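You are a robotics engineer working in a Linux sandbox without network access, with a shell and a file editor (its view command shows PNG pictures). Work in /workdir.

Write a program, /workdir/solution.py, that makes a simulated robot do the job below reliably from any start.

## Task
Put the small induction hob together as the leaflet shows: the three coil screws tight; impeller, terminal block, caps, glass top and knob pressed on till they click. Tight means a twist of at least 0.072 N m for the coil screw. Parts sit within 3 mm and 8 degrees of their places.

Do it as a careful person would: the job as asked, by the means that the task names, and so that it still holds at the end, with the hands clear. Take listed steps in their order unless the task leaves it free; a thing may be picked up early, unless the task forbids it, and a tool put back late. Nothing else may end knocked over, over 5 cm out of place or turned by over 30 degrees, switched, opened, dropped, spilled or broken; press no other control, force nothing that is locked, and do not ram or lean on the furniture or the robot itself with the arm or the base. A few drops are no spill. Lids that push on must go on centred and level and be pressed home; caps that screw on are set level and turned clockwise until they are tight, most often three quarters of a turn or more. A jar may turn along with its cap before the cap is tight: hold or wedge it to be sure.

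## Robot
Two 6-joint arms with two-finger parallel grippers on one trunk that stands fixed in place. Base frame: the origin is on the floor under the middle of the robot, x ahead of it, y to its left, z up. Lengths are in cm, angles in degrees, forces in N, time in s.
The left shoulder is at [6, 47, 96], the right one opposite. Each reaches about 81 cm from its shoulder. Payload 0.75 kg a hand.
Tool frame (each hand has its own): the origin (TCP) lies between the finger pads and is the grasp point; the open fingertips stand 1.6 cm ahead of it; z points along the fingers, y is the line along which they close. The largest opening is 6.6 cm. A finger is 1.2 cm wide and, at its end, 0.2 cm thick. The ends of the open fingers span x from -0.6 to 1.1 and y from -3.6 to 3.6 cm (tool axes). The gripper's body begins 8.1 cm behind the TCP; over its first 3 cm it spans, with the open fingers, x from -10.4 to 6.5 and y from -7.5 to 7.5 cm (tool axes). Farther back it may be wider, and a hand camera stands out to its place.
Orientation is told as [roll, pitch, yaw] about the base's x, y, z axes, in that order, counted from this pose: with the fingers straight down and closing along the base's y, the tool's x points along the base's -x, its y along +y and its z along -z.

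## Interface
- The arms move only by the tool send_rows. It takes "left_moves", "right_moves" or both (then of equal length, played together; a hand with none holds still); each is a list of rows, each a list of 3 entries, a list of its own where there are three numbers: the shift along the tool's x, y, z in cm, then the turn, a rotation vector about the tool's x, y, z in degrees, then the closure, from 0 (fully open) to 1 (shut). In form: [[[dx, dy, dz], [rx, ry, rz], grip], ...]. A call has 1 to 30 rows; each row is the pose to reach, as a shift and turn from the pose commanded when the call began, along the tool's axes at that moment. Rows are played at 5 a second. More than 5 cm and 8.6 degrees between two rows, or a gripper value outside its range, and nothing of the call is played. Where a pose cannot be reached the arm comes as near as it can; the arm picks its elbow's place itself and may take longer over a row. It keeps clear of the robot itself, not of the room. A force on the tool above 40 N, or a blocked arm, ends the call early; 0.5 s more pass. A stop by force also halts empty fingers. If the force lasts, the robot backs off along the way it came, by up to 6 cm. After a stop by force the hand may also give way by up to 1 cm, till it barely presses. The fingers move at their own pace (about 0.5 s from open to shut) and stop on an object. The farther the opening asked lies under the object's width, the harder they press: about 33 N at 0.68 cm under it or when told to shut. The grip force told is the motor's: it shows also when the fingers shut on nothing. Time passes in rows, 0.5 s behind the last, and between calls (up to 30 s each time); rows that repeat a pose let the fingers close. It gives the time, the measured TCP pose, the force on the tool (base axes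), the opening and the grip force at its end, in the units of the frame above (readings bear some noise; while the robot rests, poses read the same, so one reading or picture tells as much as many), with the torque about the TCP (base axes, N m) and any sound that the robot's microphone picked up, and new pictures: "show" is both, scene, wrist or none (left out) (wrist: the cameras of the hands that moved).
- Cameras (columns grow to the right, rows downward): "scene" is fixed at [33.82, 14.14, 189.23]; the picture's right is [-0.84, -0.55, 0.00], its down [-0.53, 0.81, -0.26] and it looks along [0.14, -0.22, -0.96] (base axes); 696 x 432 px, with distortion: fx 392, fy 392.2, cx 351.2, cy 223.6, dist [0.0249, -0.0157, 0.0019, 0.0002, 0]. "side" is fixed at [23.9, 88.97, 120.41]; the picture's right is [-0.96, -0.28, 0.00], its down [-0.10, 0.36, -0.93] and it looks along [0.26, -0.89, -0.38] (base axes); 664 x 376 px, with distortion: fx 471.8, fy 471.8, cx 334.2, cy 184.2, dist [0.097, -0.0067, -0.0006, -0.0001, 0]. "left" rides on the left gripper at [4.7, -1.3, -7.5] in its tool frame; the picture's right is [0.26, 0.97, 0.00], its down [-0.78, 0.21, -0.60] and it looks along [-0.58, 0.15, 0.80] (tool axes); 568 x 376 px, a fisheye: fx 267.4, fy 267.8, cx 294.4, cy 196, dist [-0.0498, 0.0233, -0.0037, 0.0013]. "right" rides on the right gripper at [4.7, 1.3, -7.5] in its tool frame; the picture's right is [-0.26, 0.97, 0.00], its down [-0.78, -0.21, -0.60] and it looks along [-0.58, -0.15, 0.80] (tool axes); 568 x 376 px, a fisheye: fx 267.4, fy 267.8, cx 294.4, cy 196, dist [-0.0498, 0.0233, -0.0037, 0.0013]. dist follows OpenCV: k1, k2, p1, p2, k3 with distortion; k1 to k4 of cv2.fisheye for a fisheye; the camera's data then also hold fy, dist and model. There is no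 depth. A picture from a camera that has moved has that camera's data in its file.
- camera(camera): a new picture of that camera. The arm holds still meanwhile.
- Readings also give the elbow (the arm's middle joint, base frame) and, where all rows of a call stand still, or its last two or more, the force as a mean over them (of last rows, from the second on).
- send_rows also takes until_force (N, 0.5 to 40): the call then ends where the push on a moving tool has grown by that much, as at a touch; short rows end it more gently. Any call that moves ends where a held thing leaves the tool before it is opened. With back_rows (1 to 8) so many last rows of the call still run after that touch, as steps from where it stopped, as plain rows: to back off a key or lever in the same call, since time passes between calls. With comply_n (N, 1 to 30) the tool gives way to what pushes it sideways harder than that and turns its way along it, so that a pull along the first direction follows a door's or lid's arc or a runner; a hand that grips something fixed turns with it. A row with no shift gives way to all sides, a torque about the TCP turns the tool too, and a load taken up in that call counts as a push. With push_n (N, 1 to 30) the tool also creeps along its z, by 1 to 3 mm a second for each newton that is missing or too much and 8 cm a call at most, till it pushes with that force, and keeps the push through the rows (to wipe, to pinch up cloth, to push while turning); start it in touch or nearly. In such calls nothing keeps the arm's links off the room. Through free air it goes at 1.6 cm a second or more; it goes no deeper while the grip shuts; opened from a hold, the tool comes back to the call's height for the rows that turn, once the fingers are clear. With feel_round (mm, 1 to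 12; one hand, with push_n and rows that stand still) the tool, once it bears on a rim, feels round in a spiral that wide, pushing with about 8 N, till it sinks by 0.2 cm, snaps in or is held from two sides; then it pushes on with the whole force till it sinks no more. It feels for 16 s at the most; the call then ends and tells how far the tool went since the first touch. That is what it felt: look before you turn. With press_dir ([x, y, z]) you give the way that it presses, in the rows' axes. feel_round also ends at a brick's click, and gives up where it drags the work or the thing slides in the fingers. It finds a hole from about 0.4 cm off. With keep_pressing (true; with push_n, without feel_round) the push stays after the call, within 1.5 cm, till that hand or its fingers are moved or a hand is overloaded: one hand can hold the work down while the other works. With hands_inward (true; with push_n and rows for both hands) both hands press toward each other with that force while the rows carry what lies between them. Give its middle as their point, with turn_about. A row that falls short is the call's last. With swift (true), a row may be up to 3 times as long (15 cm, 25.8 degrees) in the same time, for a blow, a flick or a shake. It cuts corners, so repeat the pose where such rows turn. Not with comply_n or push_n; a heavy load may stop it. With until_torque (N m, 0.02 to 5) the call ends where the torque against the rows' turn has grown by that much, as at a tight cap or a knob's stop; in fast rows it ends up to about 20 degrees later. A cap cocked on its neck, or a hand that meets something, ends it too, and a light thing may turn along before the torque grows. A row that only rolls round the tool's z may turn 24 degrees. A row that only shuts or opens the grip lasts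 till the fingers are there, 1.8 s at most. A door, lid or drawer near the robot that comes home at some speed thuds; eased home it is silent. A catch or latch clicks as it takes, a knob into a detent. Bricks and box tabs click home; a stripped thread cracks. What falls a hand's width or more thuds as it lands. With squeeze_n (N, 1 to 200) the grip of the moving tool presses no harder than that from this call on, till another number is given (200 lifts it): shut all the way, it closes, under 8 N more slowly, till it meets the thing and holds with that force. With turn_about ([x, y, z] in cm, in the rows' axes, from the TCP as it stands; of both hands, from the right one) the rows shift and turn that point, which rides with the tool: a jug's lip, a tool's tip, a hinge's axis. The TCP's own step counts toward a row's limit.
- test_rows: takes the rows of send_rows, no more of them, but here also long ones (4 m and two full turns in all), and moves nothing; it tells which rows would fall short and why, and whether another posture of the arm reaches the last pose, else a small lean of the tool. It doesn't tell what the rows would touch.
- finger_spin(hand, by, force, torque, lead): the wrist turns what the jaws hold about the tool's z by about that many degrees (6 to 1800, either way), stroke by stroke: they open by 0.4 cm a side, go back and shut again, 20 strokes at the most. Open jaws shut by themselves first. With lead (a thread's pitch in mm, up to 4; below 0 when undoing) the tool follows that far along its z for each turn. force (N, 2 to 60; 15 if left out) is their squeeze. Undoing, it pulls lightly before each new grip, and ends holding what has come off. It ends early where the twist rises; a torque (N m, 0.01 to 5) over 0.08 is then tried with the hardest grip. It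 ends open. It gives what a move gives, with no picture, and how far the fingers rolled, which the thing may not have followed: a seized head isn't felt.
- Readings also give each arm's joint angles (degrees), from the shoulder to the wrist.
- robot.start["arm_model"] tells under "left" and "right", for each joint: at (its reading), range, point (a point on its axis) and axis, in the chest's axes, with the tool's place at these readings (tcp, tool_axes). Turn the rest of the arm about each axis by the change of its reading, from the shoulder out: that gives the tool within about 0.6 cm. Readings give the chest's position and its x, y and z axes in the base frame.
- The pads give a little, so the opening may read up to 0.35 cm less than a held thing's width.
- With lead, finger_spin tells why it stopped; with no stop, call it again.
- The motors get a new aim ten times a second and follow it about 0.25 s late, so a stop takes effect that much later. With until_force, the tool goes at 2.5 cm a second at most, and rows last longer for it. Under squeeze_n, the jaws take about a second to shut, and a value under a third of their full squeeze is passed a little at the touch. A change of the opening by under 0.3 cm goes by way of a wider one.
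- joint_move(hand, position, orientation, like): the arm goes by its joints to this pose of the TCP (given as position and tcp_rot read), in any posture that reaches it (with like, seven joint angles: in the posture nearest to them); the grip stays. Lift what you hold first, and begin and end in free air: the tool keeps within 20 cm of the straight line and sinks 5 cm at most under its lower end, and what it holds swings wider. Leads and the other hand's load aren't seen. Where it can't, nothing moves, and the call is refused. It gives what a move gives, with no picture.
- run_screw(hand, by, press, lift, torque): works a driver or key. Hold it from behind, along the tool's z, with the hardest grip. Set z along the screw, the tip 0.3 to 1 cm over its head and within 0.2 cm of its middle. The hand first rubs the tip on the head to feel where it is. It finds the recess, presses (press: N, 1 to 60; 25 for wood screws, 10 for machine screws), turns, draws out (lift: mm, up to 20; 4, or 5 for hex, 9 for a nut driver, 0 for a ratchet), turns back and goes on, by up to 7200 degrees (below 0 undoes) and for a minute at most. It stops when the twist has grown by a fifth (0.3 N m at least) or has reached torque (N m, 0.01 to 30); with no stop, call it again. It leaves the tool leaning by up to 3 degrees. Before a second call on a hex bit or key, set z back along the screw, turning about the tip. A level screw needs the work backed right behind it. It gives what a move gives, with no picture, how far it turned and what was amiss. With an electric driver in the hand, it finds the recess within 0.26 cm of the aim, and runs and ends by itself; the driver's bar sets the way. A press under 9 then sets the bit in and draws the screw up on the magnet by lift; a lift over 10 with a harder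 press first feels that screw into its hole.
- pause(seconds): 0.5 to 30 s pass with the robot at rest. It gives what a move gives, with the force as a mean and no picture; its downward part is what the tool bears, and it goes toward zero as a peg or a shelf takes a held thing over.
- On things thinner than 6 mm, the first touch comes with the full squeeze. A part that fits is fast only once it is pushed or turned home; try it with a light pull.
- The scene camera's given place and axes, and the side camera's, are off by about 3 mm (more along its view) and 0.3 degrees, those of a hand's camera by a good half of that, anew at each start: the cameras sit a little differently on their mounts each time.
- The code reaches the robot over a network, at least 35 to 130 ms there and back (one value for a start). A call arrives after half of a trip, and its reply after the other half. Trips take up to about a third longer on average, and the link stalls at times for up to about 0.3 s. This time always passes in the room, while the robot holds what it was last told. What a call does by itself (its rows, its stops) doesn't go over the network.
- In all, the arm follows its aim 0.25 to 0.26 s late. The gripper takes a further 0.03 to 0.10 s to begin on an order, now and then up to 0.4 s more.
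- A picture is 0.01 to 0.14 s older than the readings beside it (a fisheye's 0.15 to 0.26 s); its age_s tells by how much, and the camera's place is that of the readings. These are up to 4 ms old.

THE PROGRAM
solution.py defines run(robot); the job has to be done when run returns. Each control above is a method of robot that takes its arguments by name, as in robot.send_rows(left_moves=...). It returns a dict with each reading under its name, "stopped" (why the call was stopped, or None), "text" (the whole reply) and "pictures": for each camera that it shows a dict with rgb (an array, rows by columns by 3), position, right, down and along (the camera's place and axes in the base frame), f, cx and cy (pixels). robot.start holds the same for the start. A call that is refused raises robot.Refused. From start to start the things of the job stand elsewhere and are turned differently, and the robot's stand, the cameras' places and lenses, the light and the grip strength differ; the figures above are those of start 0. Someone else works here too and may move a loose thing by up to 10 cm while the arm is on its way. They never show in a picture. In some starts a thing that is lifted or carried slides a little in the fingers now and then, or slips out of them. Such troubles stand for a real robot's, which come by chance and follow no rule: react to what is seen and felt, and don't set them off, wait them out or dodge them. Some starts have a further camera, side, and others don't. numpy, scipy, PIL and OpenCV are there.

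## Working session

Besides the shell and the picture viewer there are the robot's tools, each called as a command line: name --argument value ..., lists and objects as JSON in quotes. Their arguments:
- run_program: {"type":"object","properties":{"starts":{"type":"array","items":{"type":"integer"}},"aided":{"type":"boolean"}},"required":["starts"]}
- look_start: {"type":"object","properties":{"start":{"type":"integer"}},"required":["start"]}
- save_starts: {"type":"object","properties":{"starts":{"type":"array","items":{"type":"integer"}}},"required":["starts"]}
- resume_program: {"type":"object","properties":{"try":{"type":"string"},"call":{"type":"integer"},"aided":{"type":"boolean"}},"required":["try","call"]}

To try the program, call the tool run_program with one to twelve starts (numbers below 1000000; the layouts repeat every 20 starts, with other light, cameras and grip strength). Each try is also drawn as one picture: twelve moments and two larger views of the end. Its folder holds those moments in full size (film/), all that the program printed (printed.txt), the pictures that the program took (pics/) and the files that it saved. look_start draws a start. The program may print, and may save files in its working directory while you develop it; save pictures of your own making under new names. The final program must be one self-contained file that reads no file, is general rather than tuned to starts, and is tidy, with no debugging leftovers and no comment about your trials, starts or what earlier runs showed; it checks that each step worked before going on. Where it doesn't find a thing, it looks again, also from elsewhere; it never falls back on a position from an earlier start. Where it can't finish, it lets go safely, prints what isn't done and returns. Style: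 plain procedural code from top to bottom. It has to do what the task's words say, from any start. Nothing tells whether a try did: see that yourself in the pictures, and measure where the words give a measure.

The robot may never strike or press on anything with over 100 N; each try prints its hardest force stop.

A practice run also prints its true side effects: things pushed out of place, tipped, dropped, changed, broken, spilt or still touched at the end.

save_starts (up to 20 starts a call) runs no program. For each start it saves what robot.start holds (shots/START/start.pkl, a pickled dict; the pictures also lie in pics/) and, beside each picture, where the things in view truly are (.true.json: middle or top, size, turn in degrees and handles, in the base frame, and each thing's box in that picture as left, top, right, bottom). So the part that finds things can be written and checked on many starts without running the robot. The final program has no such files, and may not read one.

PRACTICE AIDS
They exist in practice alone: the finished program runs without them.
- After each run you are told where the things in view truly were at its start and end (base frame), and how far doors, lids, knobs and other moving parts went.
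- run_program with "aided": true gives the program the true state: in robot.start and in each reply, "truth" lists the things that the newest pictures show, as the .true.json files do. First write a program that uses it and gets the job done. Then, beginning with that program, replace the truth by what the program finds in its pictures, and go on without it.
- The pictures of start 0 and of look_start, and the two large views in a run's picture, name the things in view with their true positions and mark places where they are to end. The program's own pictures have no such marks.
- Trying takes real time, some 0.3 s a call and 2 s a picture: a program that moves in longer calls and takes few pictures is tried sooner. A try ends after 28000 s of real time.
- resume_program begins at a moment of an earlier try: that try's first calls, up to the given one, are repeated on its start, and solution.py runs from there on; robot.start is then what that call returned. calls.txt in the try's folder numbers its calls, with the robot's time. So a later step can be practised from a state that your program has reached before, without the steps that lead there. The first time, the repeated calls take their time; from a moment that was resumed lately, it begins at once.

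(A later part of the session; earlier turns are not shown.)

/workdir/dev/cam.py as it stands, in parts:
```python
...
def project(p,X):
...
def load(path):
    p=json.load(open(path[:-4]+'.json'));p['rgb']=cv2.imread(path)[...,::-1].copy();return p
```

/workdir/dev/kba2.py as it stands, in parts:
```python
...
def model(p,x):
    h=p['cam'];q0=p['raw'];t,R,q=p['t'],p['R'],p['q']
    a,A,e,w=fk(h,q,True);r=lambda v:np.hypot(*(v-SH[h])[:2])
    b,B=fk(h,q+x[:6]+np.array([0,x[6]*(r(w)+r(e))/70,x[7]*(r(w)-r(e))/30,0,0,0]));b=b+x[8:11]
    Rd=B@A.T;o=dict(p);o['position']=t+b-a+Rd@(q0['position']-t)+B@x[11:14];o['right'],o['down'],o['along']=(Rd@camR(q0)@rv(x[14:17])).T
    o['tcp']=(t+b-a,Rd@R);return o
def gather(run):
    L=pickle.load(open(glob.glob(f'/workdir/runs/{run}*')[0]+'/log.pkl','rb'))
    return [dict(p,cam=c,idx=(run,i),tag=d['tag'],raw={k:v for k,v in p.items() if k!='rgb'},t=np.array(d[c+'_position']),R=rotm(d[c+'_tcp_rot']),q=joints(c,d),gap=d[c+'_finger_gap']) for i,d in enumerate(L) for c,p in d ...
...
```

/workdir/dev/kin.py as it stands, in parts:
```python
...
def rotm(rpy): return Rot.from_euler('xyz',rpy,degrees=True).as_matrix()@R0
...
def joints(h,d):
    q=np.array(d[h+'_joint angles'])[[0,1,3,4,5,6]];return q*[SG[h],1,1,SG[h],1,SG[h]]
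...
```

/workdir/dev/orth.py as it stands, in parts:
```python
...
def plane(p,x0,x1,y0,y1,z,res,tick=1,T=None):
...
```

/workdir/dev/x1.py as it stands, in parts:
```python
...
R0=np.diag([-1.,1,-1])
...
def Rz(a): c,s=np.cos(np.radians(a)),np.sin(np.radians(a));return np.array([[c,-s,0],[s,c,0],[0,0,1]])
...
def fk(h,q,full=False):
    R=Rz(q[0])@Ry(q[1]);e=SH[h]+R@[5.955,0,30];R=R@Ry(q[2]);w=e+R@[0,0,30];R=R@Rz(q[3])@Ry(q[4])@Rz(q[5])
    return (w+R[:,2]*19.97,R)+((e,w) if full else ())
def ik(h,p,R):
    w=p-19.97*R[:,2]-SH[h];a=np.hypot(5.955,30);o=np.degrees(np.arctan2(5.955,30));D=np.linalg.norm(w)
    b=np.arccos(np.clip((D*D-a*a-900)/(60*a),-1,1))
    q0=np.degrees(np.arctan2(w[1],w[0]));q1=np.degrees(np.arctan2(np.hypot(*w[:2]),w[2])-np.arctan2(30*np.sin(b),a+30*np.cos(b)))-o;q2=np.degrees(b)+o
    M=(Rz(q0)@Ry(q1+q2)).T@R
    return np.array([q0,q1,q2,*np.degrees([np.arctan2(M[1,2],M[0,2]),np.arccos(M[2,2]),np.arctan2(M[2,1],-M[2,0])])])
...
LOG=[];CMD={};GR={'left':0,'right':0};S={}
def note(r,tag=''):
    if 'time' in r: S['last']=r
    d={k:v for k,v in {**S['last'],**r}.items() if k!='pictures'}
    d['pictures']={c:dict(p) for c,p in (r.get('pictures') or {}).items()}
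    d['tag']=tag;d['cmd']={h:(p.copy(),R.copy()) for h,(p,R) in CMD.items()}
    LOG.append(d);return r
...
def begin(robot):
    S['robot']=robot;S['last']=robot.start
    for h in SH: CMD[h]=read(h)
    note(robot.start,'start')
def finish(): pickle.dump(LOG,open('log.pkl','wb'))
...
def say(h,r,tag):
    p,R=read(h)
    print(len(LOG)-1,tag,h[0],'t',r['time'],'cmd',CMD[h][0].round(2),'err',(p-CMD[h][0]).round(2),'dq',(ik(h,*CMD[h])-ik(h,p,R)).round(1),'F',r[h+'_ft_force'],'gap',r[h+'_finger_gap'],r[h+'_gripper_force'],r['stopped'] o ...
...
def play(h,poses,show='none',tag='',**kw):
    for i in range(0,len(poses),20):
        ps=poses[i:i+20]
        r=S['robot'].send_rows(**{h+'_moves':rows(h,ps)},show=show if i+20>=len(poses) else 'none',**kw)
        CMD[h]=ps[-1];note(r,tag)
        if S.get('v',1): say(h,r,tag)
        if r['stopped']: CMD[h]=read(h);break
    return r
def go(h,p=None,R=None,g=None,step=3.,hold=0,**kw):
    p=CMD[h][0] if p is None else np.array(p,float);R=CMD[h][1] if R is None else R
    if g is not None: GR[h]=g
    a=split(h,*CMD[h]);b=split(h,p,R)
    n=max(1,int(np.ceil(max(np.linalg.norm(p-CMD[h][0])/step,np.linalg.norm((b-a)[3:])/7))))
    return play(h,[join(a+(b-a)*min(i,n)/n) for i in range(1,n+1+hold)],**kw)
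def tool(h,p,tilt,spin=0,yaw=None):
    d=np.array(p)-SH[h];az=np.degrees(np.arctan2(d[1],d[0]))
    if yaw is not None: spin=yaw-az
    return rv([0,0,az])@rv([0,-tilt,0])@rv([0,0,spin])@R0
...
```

```bash
cd /workdir; cat >> dev/x1.py <<'E'
def sync(h,p,R):
    r=S['robot'].joint_move(hand=h,position=list(map(float,p)),orientation=list(Rot.from_matrix(R@R0).as_euler('xyz',degrees=True)))
    CMD[h]=(np.array(p,float),R);note(r,'sync')
    if S.get('v',1): say(h,r,'sync')
E
cat > dev/e4.py <<'E'
def run(robot):
    begin(robot);t0=time.time()
    try:
        S['v']=0
        for h,y in (('left',35),('right',-35)):
            p=[38,y,98];sync(h,p,tool(h,p,0))
        for h,y in (('left',40),('right',-40)):
            for x in (40,52,61,65):
                p=[x,y,86];go(h,p,tool(h,p,0),tag='far');q0=ik(h,*CMD[h]);a=0
                for b,n in [(2,6),(2,2),(2.2,1),(2.4,1),(-2,12),(-2,2),(-2,10),(-2.2,1),(-2.4,1),(1,1),(1,2),(1,10),(-2,1),(-2,2)]:
                    play(h,[fk(h,q0+(a+(b-a)*(i+1)/n)*np.array([1,1,-1,.6,1,1])) for i in range(n)],tag=f'{x} {b} {n}');a=b
        print(time.time()-t0,len(LOG))
    finally: finish()
E
cat dev/x1.py dev/e4.py > solution.py
```

```text
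(no output)
```

run_program --starts '[17,3]' --aided true

```text
start 17: the program ran to its end; ended at 162 s after 122 calls; force stops 0; side effects: none; picture: runs/005_start17/film.png
truly, at the start (base frame, cm): cooling fan frame middle [69.8, -41.5, 76.0], turned -90.0 degrees; green power module middle [49.8, -23.5, 77.1], turned -90.0 degrees; key and display strip middle [39.8, -1.5, 78.1], turned -90.0 degrees; touch key spring middle [52.8, -34.5, 76.0], turned -90.0 degrees; touch key spring middle [52.8, -39.0, 76.0], turned -90.0 degrees; air baffle middle [46.8, -41.5, 76.3], turned -90.0 degrees; induction coil middle [65.4, -25.5, 76.8], turned -90.0 degrees; sensor holder middle [52.8, -43.5, 75.9], turned -90.0 degrees; heat sensor middle [40.8, -32.5, 76.0], turned -90.0 degrees; fan impeller middle [60.3, -41.5, 75.9], turned -90.0 degrees; red retaining cap middle [39.8, 15.0, 75.8], turned -90.0 degrees; red retaining cap middle [39.8, 19.4, 75.8], turned -90.0 degrees; red retaining cap middle [39.8, 23.8, 75.8], turned -90.0 degrees; red retaining cap middle [39.8, 28.2, 75.8], turned -90.0 degrees; mains terminal block middle [46.8, -34.0, 76.0], turned -90.0 degrees; coil screw middle [40.8, -17.5, 75.8], turned -90.0 degrees
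truly, at the end (base frame, cm): cooling fan frame middle [69.8, -41.5, 76.0], turned -90.0 degrees; green power module middle [49.8, -23.5, 77.1], turned -90.0 degrees; key and display strip middle [39.8, -1.5, 78.1], turned -90.0 degrees; touch key spring middle [52.8, -34.5, 76.0], turned -90.0 degrees; touch key spring middle [52.8, -39.0, 76.0], turned -90.0 degrees; air baffle middle [46.8, -41.5, 76.3], turned -90.0 degrees; induction coil middle [65.4, -25.5, 76.8], turned -90.0 degrees; sensor holder middle [52.8, -43.5, 75.9], turned -90.0 degrees; heat sensor middle [40.8, -32.5, 76.0], turned -90.0 degrees; fan impeller middle [60.3, -41.5, 75.9], turned -90.0 degrees; red retaining cap middle [39.8, 15.0, 75.8], turned -90.0 degrees; red retaining cap middle [39.8, 19.4, 75.8], turned -90.0 degrees; red retaining cap middle [39.8, 23.8, 75.8], turned -90.0 degrees; red retaining cap middle [39.8, 28.2, 75.8], turned -90.0 degrees; mains terminal block middle [46.8, -34.0, 76.0], turned -90.0 degrees; coil screw middle [40.8, -17.5, 75.8], turned -90.0 degrees
116.63692855834961 123

start 3: the program ran to its end; ended at 167 s after 122 calls; force stops 0; side effects: none; picture: runs/005_start3/film.png
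truly, at the start (base frame, cm): cooling fan frame middle [69.8, -41.5, 76.0], turned -90.0 degrees; green power module middle [49.8, -23.5, 77.1], turned -90.0 degrees; key and display strip middle [39.8, -1.5, 78.1], turned -90.0 degrees; touch key spring middle [52.8, -34.5, 76.0], turned -90.0 degrees; touch key spring middle [52.8, -39.0, 76.0], turned -90.0 degrees; air baffle middle [46.8, -41.5, 76.3], turned -90.0 degrees; induction coil middle [65.4, -25.5, 76.8], turned -90.0 degrees; sensor holder middle [52.8, -43.5, 75.9], turned -90.0 degrees; heat sensor middle [40.8, -32.5, 76.0], turned -90.0 degrees; fan impeller middle [60.3, -41.5, 75.9], turned -90.0 degrees; red retaining cap middle [39.8, 15.0, 75.8], turned -90.0 degrees; red retaining cap middle [39.8, 19.4, 75.8], turned -90.0 degrees; red retaining cap middle [39.8, 23.8, 75.8], turned -90.0 degrees; red retaining cap middle [39.8, 28.2, 75.8], turned -90.0 degrees; mains terminal block middle [46.8, -34.0, 76.0], turned -90.0 degrees; coil screw middle [40.8, -17.5, 75.8], turned -90.0 degrees
truly, at the end (base frame, cm): cooling fan frame middle [69.8, -41.5, 76.0], turned -90.0 degrees; green power module middle [49.8, -23.5, 77.1], turned -90.0 degrees; key and display strip middle [39.8, -1.5, 78.1], turned -90.0 degrees; touch key spring middle [52.8, -34.5, 76.0], turned -90.0 degrees; touch key spring middle [52.8, -39.0, 76.0], turned -90.0 degrees; air baffle middle [46.8, -41.5, 76.3], turned -90.0 degrees; induction coil middle [65.4, -25.5, 76.8], turned -90.0 degrees; sensor holder middle [52.8, -43.5, 75.9], turned -90.0 degrees; heat sensor middle [40.8, -32.5, 76.0], turned -90.0 degrees; fan impeller middle [60.3, -41.5, 75.9], turned -90.0 degrees; red retaining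 cap middle [39.8, 15.0, 75.8], turned -90.0 degrees; red retaining cap middle [39.8, 19.4, 75.8], turned -90.0 degrees; red retaining cap middle [39.8, 23.8, 75.8], turned -90.0 degrees; red retaining cap middle [39.8, 28.2, 75.8], turned -90.0 degrees; mains terminal block middle [46.8, -34.0, 76.0], turned -90.0 degrees; coil screw middle [40.8, -17.5, 75.8], turned -90.0 degrees
120.39975452423096 123
```

```bash
cd /workdir; cat > /tmp/a.py <<'E'
import sys;sys.path.insert(0,'/workdir/dev')
from kin import *;import pickle,glob
np.set_printoptions(suppress=True,linewidth=200,formatter={'float':'{:5.2f}'.format})
Ls=[pickle.load(open(f,'rb')) for f in sorted(glob.glob('runs/00[56]*/log.pkl'))]
for i in range(1,len(Ls[0])):
    h='left' if i==1 or 3<=i<63 else 'right'
    if 18<=i<48 or 78<=i<93 or i>107: continue
    print(h[0],Ls[0][i]['tag'].ljust(10),*[ik(h,*L[i]['cmd'][h])-ik(h,np.array(L[i][h+'_position']),rotm(L[i][h+'_tcp_rot'])) for L in Ls])
E
python3 /tmp/a.py
```

```text
l sync       [ 0.16 -1.37 -0.00  0.01 -0.12  0.31] [ 0.09 -1.37 -0.01  0.01 -0.12  0.34]
r sync       [ 0.21 -0.35  0.35 -0.10 -0.50  0.18] [-0.06 -1.21  0.04 -0.01 -0.23 -0.42]
l far        [ 0.11  0.12 -0.20 -0.13 -0.12  0.12] [-0.04 -0.06  0.42 -0.13 -0.96 -0.13]
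l 40 2 6     [ 0.27 -0.19 -0.78 -0.05  0.40  0.35] [-0.02 -0.03 -0.75  0.18  0.02  0.02]
l 40 2 2     [ 0.23 -0.29 -0.68 -0.05  0.30  0.41] [-0.02 -0.06 -0.71  0.18  0.00  0.02]
l 40 2.2 1   [ 0.20 -0.09 -0.85  0.06  0.48  0.48] [-0.08  0.16 -0.89  0.41  0.16 -0.01]
l 40 2.4 1   [ 0.19 -0.14 -0.62  0.13  0.10  0.10] [ 0.13  0.03 -0.81  0.11 -0.07  0.04]
l 40 -2 12   [-0.13 -1.43 -0.04 -0.18 -0.10 -0.35] [-0.30 -1.54  0.26  0.09 -0.49 -0.39]
l 40 -2 2    [-0.12 -1.35 -0.16 -0.18  0.04 -0.34] [-0.29 -1.44  0.12  0.08 -0.34 -0.28]
l 40 -2 10   [-0.11 -1.31 -0.20 -0.18  0.04 -0.33] [-0.28 -1.40  0.08  0.08 -0.34 -0.27]
l 40 -2.2 1  [-0.03 -1.47 -0.08 -0.30 -0.12 -0.26] [-0.35 -1.46  0.03  0.09 -0.23 -0.52]
l 40 -2.4 1  [-0.17 -1.62  0.19 -0.04 -0.42 -0.24] [-0.30 -1.50  0.19 -0.04 -0.44 -0.46]
l 40 1 1     [ 0.10 -0.03 -0.81  0.19  0.14  0.39] [-0.21  0.11 -0.85  0.30  0.04 -0.09]
l 40 1 2     [ 0.13 -0.10 -0.73  0.06  0.14  0.39] [-0.23  0.07 -0.79  0.30  0.02 -0.21]
l 40 1 10    [ 0.12 -0.16 -0.64  0.06  0.11  0.38] [-0.26  0.02 -0.67  0.30 -0.05 -0.24]
l 40 -2 1    [ 0.16 -1.24 -0.11 -0.31 -0.33  0.02] [-0.25 -1.23 -0.00 -0.05 -0.34 -0.35]
l 40 -2 2    [ 0.12 -1.13 -0.20 -0.05 -0.24 -0.08] [-0.27 -1.07 -0.25 -0.05 -0.25 -0.27]
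l far        [-0.05  0.47 -3.07  0.21  1.10  0.33] [ 0.10 -0.27 -1.40  0.11  0.57  0.37]
l 65 2 6     [ 0.18 -0.98 -0.19  0.10 -0.40  0.44] [ 0.25 -1.27  0.89  0.20 -0.89  0.31]
l 65 2 2     [ 0.17 -0.88 -0.53  0.10 -0.06  0.33] [ 0.25 -1.13  0.68  0.21 -0.73  0.31]
l 65 2.2 1   [ 0.22 -0.60 -1.54  0.20  0.57  0.40] [ 0.19 -1.10 -0.53  0.29  0.05  0.26]
l 65 2.4 1   [ 0.20 -0.73 -1.01  0.11  0.38  0.34] [ 0.34 -1.23 -1.05 -0.02  0.33  0.27]
l 65 -2 12   [-0.06 -2.72  0.36  0.03 -0.60 -0.15] [-0.23 -3.29  2.64 -0.08 -1.82 -0.20]
l 65 -2 2    [-0.05 -2.06 -0.88  0.02  0.18 -0.16] [-0.21 -3.36  2.55 -0.08 -1.66 -0.18]
l 65 -2 10   [-0.03 -2.09 -0.68  0.03  0.01 -0.13] [-0.20 -3.38  2.66 -0.08 -1.74 -0.17]
l 65 -2.2 1  [ 0.05 -1.90 -0.09 -0.11 -0.37 -0.05] [-0.19 -3.43  2.40 -0.20 -1.73 -0.07]
l 65 -2.4 1  [-0.18 -2.31 -0.37 -0.02 -0.17 -0.28] [-0.13 -2.09 -0.67 -0.13  0.21 -0.15]
l 65 1 1     [-0.27  0.05 -1.82  0.17  0.67  0.17] [-0.57 -0.21 -1.37  0.16  0.69 -0.13]
l 65 1 2     [-0.08  0.09 -1.86  0.07  0.68  0.06] [-0.28 -0.44 -0.97  0.06  0.42 -0.25]
l 65 1 10    [-0.07  0.00 -1.68  0.07  0.59  0.06] [-0.29 -0.33 -1.29  0.06  0.63 -0.26]
l 65 -2 1    [ 0.26 -1.10 -2.64 -0.19  1.27 -0.47] [ 0.20 -1.77 -1.75 -0.08  0.75 -0.52]
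l 65 -2 2    [ 0.07 -0.81 -3.44 -0.18  1.68 -0.46] [ 0.11 -1.65 -1.95 -0.08  0.83 -0.32]
r far        [-0.41 -0.13  0.38 -0.00 -0.55 -0.04] [-0.07 -0.23  0.25 -0.13 -0.31  0.17]
r 40 2 6     [-0.07 -0.01 -1.09  0.18  0.42  0.01] [-0.01 -0.09 -0.98  0.43  0.39 -0.08]
r 40 2 2     [-0.08  0.03 -1.11  0.18  0.51 -0.00] [ 0.04 -0.12 -0.93  0.31  0.38  0.04]
r 40 2.2 1   [ 0.12 -0.23 -0.86 -0.09  0.33  0.33] [-0.11 -0.02 -1.07  0.40  0.51 -0.09]
r 40 2.4 1   [ 0.13 -0.11 -0.97  0.13  0.32  0.27] [-0.01 -0.35 -0.56  0.11 -0.05  0.14]
r 40 -2 12   [ 0.02 -1.51  0.19 -0.44 -0.26  0.30] [ 0.01 -1.40  0.01 -0.44 -0.18  0.29]
r 40 -2 2    [ 0.07 -1.48  0.16 -0.44 -0.25  0.35] [ 0.03 -1.36 -0.04 -0.44 -0.17  0.31]
r 40 -2 10   [ 0.08 -1.44  0.12 -0.44 -0.25  0.36] [ 0.03 -1.32 -0.11 -0.44 -0.15  0.31]
r 40 -2.2 1  [-0.02 -1.38 -0.08  0.07  0.10 -0.15] [ 0.04 -1.38 -0.12 -0.45  0.03  0.15]
r 40 -2.4 1  [-0.15 -1.44  0.07  0.07 -0.08 -0.37] [ 0.14 -1.28  0.04 -0.59 -0.22  0.26]
r 40 1 1     [ 0.01 -0.06 -0.85  0.06  0.01  0.40] [ 0.17 -0.06 -0.89  0.44  0.35  0.04]
r 40 1 2     [ 0.04 -0.14 -0.72 -0.07 -0.03  0.41] [ 0.14 -0.17 -0.73  0.43  0.10  0.01]
r 40 1 10    [ 0.05 -0.17 -0.59 -0.07 -0.14  0.42] [ 0.14 -0.17 -0.70  0.43  0.17  0.01]
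r 40 -2 1    [-0.19 -1.16  0.06 -0.19 -0.26 -0.06] [ 0.18 -1.70  0.33 -0.05 -0.29  0.01]
r 40 -2 2    [-0.22 -1.13 -0.04 -0.06 -0.19 -0.08] [ 0.20 -1.60  0.15 -0.05 -0.11  0.13]
r far        [ 0.20 -0.37 -1.08  0.11  0.16  0.22] [ 0.07  0.23 -2.16  0.21  0.93 -0.02]
r 61 2 6     [ 0.02 -0.26 -1.17  0.19  0.36  0.35] [ 0.01 -0.08 -1.23  0.09  0.45  0.25]
r 61 2 2     [ 0.00 -0.28 -1.17  0.18  0.38  0.23] [ 0.00 -0.09 -1.23  0.08  0.46  0.24]
r 61 2.2 1   [ 0.04 -0.10 -1.34  0.29  0.57  0.27] [ 0.07 -0.86 -0.12  0.07 -0.38  0.31]
r 61 2.4 1   [ 0.19 -0.16 -1.54  0.06  0.45  0.07] [ 0.10 -0.78 -0.18  0.19 -0.29  0.44]
r 61 -2 12   [-0.13 -2.36  0.15 -0.16 -0.16 -0.42] [-0.05 -2.48  0.39 -0.35 -0.48  0.11]
r 61 -2 2    [-0.12 -2.31  0.04 -0.16 -0.11 -0.41] [-0.05 -2.36  0.18 -0.36 -0.29  0.20]
r 61 -2 10   [-0.11 -2.25  0.02 -0.16 -0.14 -0.40] [-0.04 -2.35  0.26 -0.36 -0.38  0.22]
r 61 -2.2 1  [-0.16 -2.46  0.26 -0.28 -0.36 -0.36] [-0.16 -2.34  0.20  0.03 -0.21  0.07]
r 61 -2.4 1  [-0.26 -2.63  0.42  0.02 -0.53 -0.15] [-0.26 -2.43  0.19 -0.10 -0.21 -0.14]
r 61 1 1     [-0.28 -0.37 -1.15  0.05  0.33 -0.03] [-0.27 -0.26 -1.31  0.26  0.27  0.14]
r 61 1 2     [-0.20 -0.37 -1.19  0.05  0.47 -0.05] [-0.22 -0.31 -1.18  0.25  0.20 -0.01]
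r 61 1 10    [-0.20 -0.44 -1.04  0.05  0.39 -0.04] [-0.22 -0.39 -1.03  0.25  0.12 -0.00]
r 61 -2 1    [ 0.17 -2.39  0.32 -0.16 -0.30 -0.42] [ 0.06 -1.99 -0.69 -0.16  0.41 -0.24]
r 61 -2 2    [ 0.07 -2.34  0.16 -0.06 -0.18 -0.35] [ 0.04 -1.92 -0.76 -0.16  0.42 -0.17]
```

```bash
cd /workdir; cat > dev/e5.py <<'E'
def run(robot):
    begin(robot);t0=time.time()
    try:
        S['v']=0;h='right'
        p=[52,-30,92];sync(h,p,tool(h,p,0));go(h,[56,-30,86])
        q0=ik(h,*CMD[h]);a=0
        for b,n in [(2,10)]+[(2,1)]*8+[(2+.04*i,1) for i in range(1,31)]+[(3.2+.2*i,5) for i in range(1,11)]+[(5.2-.1*i,1) for i in range(1,36)]:
            play(h,[fk(h,q0+(a+(b-a)*(i+1)/n)*np.array([1,1,-1,1,1,1])) for i in range(n)],tag=f'{b} {n}');a=b
    finally: finish()
E
cat dev/x1.py dev/e5.py > solution.py; cat > dev/plot.py <<'E'
import cv2,numpy as np
COL=[(0,0,220),(0,150,0),(220,0,0),(0,150,220),(180,0,180),(150,150,0)]
def plot(series,w=620,h=380,title='',line=True):
    im=np.full((h,w,3),255,np.uint8);series=[(np.arange(len(s)),np.array(s)) if not isinstance(s,tuple) else s for s in series]
    X=np.concatenate([s[0] for s in series]);Y=np.concatenate([s[1] for s in series])
    fx=lambda x:int(45+(x-X.min())/(np.ptp(X)+1e-9)*(w-55));fy=lambda y:int(h-20-(y-Y.min())/(np.ptp(Y)+1e-9)*(h-40))
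    for y in np.linspace(Y.min(),Y.max(),6): cv2.line(im,(45,fy(y)),(w,fy(y)),(220,)*3);cv2.putText(im,f'{y:.2f}',(0,fy(y)),0,.4,(0,0,0))
    for x in np.linspace(X.min(),X.max(),6): cv2.putText(im,f'{x:.1f}',(fx(x)-25,h-4),0,.4,(0,0,0))
    for (x,y),c in zip(series,COL*9):
        p=[(fx(a),fy(b)) for a,b in zip(x,y)]
        if line: cv2.polylines(im,[np.array(p)],False,c,1,16)
        for q in p: cv2.circle(im,q,2,c,-1)
    cv2.putText(im,title,(60,14),0,.5,(0,0,0));return im
def save(ims,cols,f='/tmp/a.png'):
    ims=list(ims)
    while len(ims)%cols: ims.append(ims[0]*0)
    cv2.imwrite(f,np.vstack([np.hstack(ims[i:i+cols]) for i in range(0,len(ims),cols)]))
E
```

```text
(no output)
```

run_program --starts '[17]' --aided true

```text
start 17: the program ran to its end; ended at 76 s after 86 calls; force stops 0; side effects: none; picture: runs/006_start17/film.png
truly, at the start (base frame, cm): cooling fan frame middle [69.8, -41.5, 76.0], turned -90.0 degrees; green power module middle [49.8, -23.5, 77.1], turned -90.0 degrees; key and display strip middle [39.8, -1.5, 78.1], turned -90.0 degrees; touch key spring middle [52.8, -34.5, 76.0], turned -90.0 degrees; touch key spring middle [52.8, -39.0, 76.0], turned -90.0 degrees; air baffle middle [46.8, -41.5, 76.3], turned -90.0 degrees; induction coil middle [65.4, -25.5, 76.8], turned -90.0 degrees; sensor holder middle [52.8, -43.5, 75.9], turned -90.0 degrees; heat sensor middle [40.8, -32.5, 76.0], turned -90.0 degrees; fan impeller middle [60.3, -41.5, 75.9], turned -90.0 degrees; red retaining cap middle [39.8, 15.0, 75.8], turned -90.0 degrees; red retaining cap middle [39.8, 19.4, 75.8], turned -90.0 degrees; red retaining cap middle [39.8, 23.8, 75.8], turned -90.0 degrees; red retaining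 cap middle [39.8, 28.2, 75.8], turned -90.0 degrees; mains terminal block middle [46.8, -34.0, 76.0], turned -90.0 degrees; coil screw middle [40.8, -17.5, 75.8], turned -90.0 degrees
truly, at the end (base frame, cm): cooling fan frame middle [69.8, -41.5, 76.0], turned -90.0 degrees; green power module middle [49.8, -23.5, 77.1], turned -90.0 degrees; key and display strip middle [39.8, -1.5, 78.1], turned -90.0 degrees; touch key spring middle [52.8, -34.5, 76.0], turned -90.0 degrees; touch key spring middle [52.8, -39.0, 76.0], turned -90.0 degrees; air baffle middle [46.8, -41.5, 76.3], turned -90.0 degrees; induction coil middle [65.4, -25.5, 76.8], turned -90.0 degrees; sensor holder middle [52.8, -43.5, 75.9], turned -90.0 degrees; heat sensor middle [40.8, -32.5, 76.0], turned -90.0 degrees; fan impeller middle [60.3, -41.5, 75.9], turned -90.0 degrees; red retaining cap middle [39.8, 15.0, 75.8], turned -90.0 degrees; red retaining cap middle [39.8, 19.4, 75.8], turned -90.0 degrees; red retaining cap middle [39.8, 23.8, 75.8], turned -90.0 degrees; red retaining cap middle [39.8, 28.2, 75.8], turned -90.0 degrees; mains terminal block middle [46.8, -34.0, 76.0], turned -90.0 degrees; coil screw middle [40.8, -17.5, 75.8], turned -90.0 degrees
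```

```bash
cd /workdir; cat > /tmp/a.py <<'E'
import sys;sys.path.insert(0,'/workdir/dev')
from kin import *;import pickle,glob;from plot import *
L=pickle.load(open(glob.glob('runs/006*/log.pkl')[0],'rb'))[3:];h='right'
c=np.array([ik(h,*d['cmd'][h]) for d in L]);q=np.array([joints(h,d) for d in L]);r=np.array([ik(h,np.array(d[h+'_position']),rotm(d[h+'_tcp_rot'])) for d in L])
save([plot([c[:,j],q[:,j],r[:,j]],title=str(j),h=480) for j in range(6)],3)
E
python3 /tmp/a.py
```

```text
(no output)
```

View /tmp/a.png

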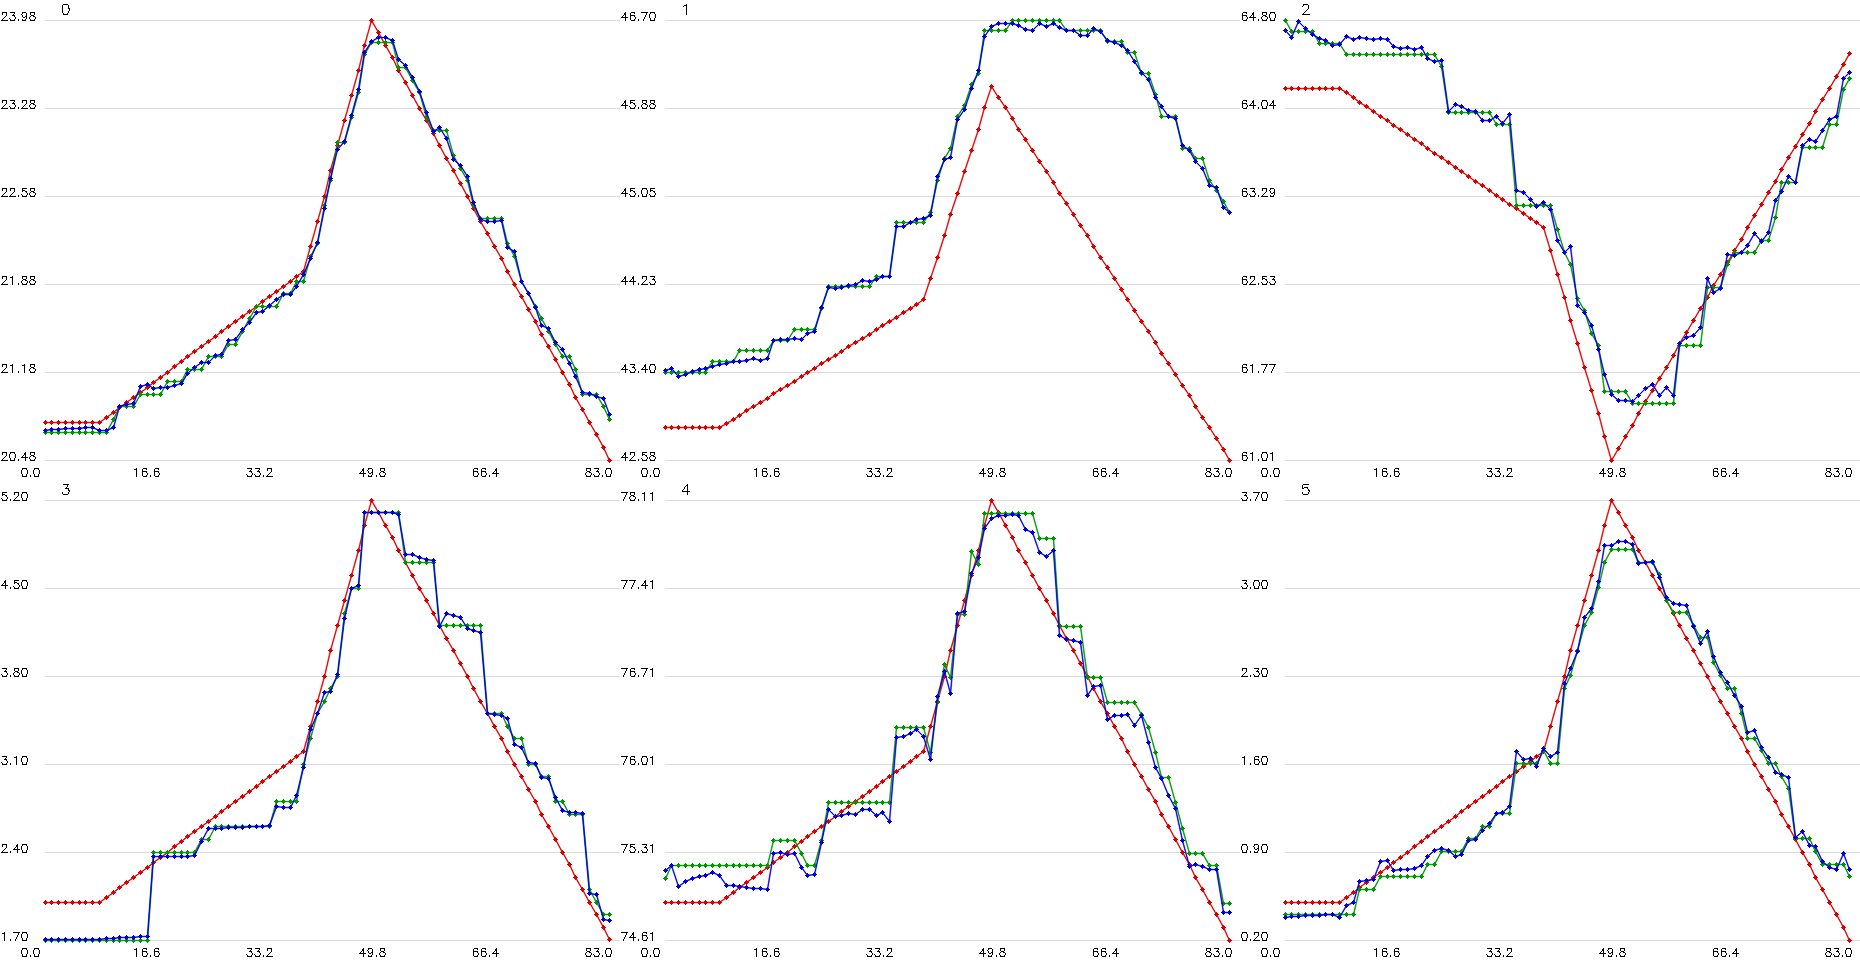

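```bash
cd /workdir; cat >> /tmp/a.py <<'E'
E=np.array([Rz(-22)@(np.array(d[h+'_position'])-d['cmd'][h][0]) for d in L])*10
A=np.array([Rz(-22)@np.degrees(Rot.from_matrix(rotm(d[h+'_tcp_rot'])@d['cmd'][h][1].T).as_rotvec()) for d in L])
F=np.array([Rz(-22)@d[h+'_ft_force'] for d in L]);T=np.array([Rz(-22)@d[h+'_wrist_torque'] for d in L])
save([plot([E[:,j]],title='pos mm'+str(j),h=300) for j in range(3)]+[plot(list(A.T),h=300,title='rot'),plot(list(F.T),h=300,title='F'),plot(list(T.T),h=300,title='T')],3)
E
python3 /tmp/a.py
```

```text
(no output)
```

View /tmp/a.png

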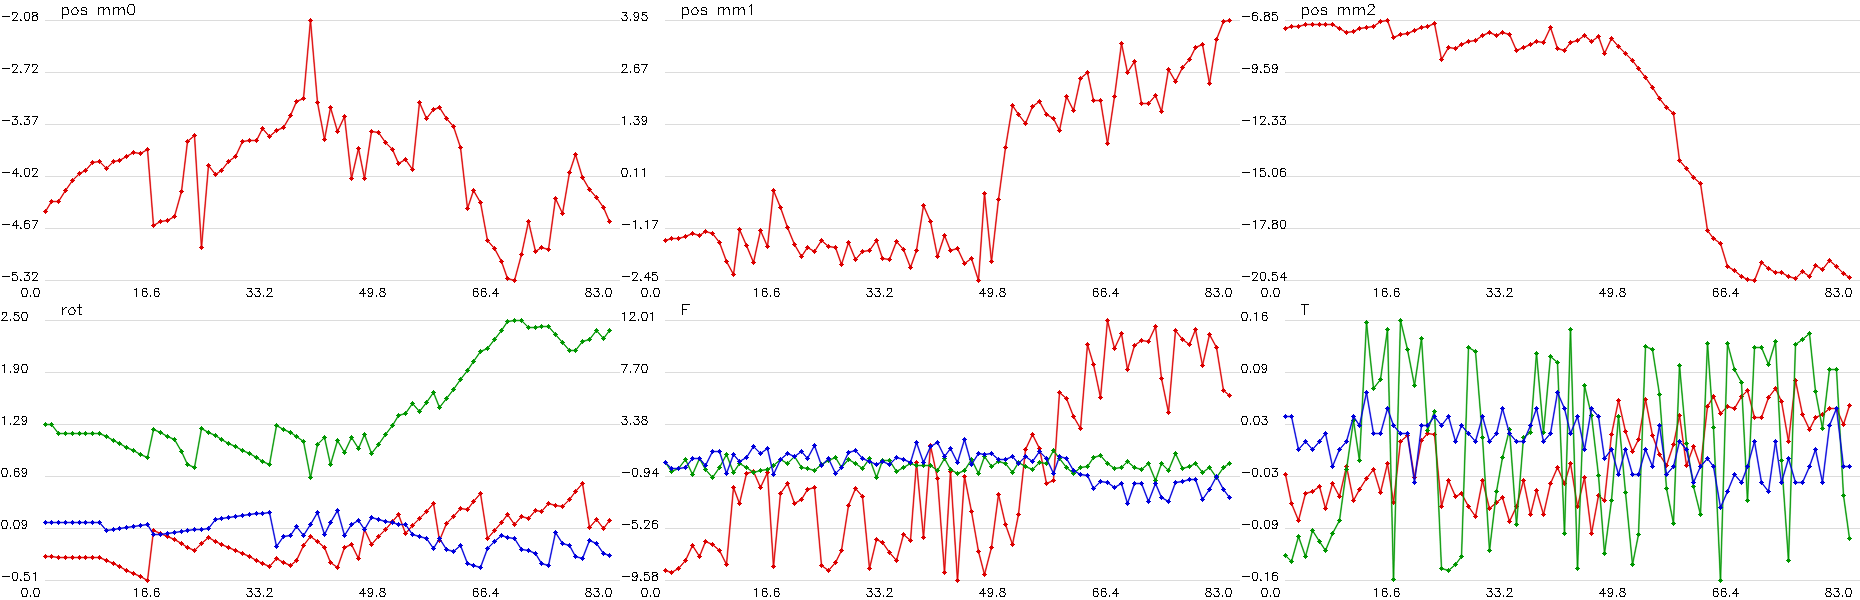

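```bash
cd /workdir
cat > dev/g17.py <<'E'
import sys;sys.path.insert(0,'/workdir/dev')
from kba2 import *;from orth import plane;from plot import save
x=pickle.load(open('/workdir/dev/cal17.pkl','rb'));masks=pickle.load(open('/workdir/dev/masks.pkl','rb'))
ALL=[model(p,x[p['cam']]) for p in gather('003')+gather('004') if not(p['idx'][0]=='004' and p['idx'][1]>73) and not(p['idx'][0]=='003' and 28<=p['idx'][1]<=31)]
PS=[p for p in ALL if p['gap']>6.4]
def best(c,r,key=lambda d,s:d/s):
    c=np.array(c,float);out=[]
    for p in PS:
        uv=project(p,c+np.array([[a,b,0] for a in(-r,0,r) for b in(-r,0,r)])).round().astype(int)
        if (uv<0).any() or (uv>=[568,376]).any() or not masks[p['cam']][uv[:,1],uv[:,0]].all(): continue
        d=np.linalg.norm(p['position']-c);out.append((key(d,(p['position'][2]-c[2])/d),len(out),p))
    return [o[2] for o in sorted(out)]
E
cat > /tmp/a.py <<'E'
import sys;sys.path.insert(0,'/workdir/dev')
from g17 import *
ims=[]
for c,r,vr in [((69.8,-41.5,75.6),4.5,3.5),((49.8,-23.5,76.36),7,3.5),((64.3,-25.5,76.8),9.5,4),((60.3,-41.5,76.6),3.5,3),((46.8,-34,76.4),2.5,2),((39.8,-1.5,76.36),9,2)]:
    p=best(c,vr)[0] if c[1]!=-1.5 else [p for p in PS if p['idx']==('003',48)][0]
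    print(p['idx'],(p['position']-c).round(1));ims.append(plane(p,-r,r,-r,r,0,2*r/620,1,(np.array(c),np.eye(3)))[:620,:620])
save(ims,3)
E
python3 /tmp/a.py
```

```text
('003', 19) [-9.4  0.6 15.4]
('004', 12) [ 1.3 -6.5 17.2]
('004', 8) [-9.4 -0.2 15.5]
('003', 18) [-8.4  0.5 14. ]
('003', 16) [-1.7 -2.7 13.5]
('003', 48) [-6.6  4.8 17.7]
```

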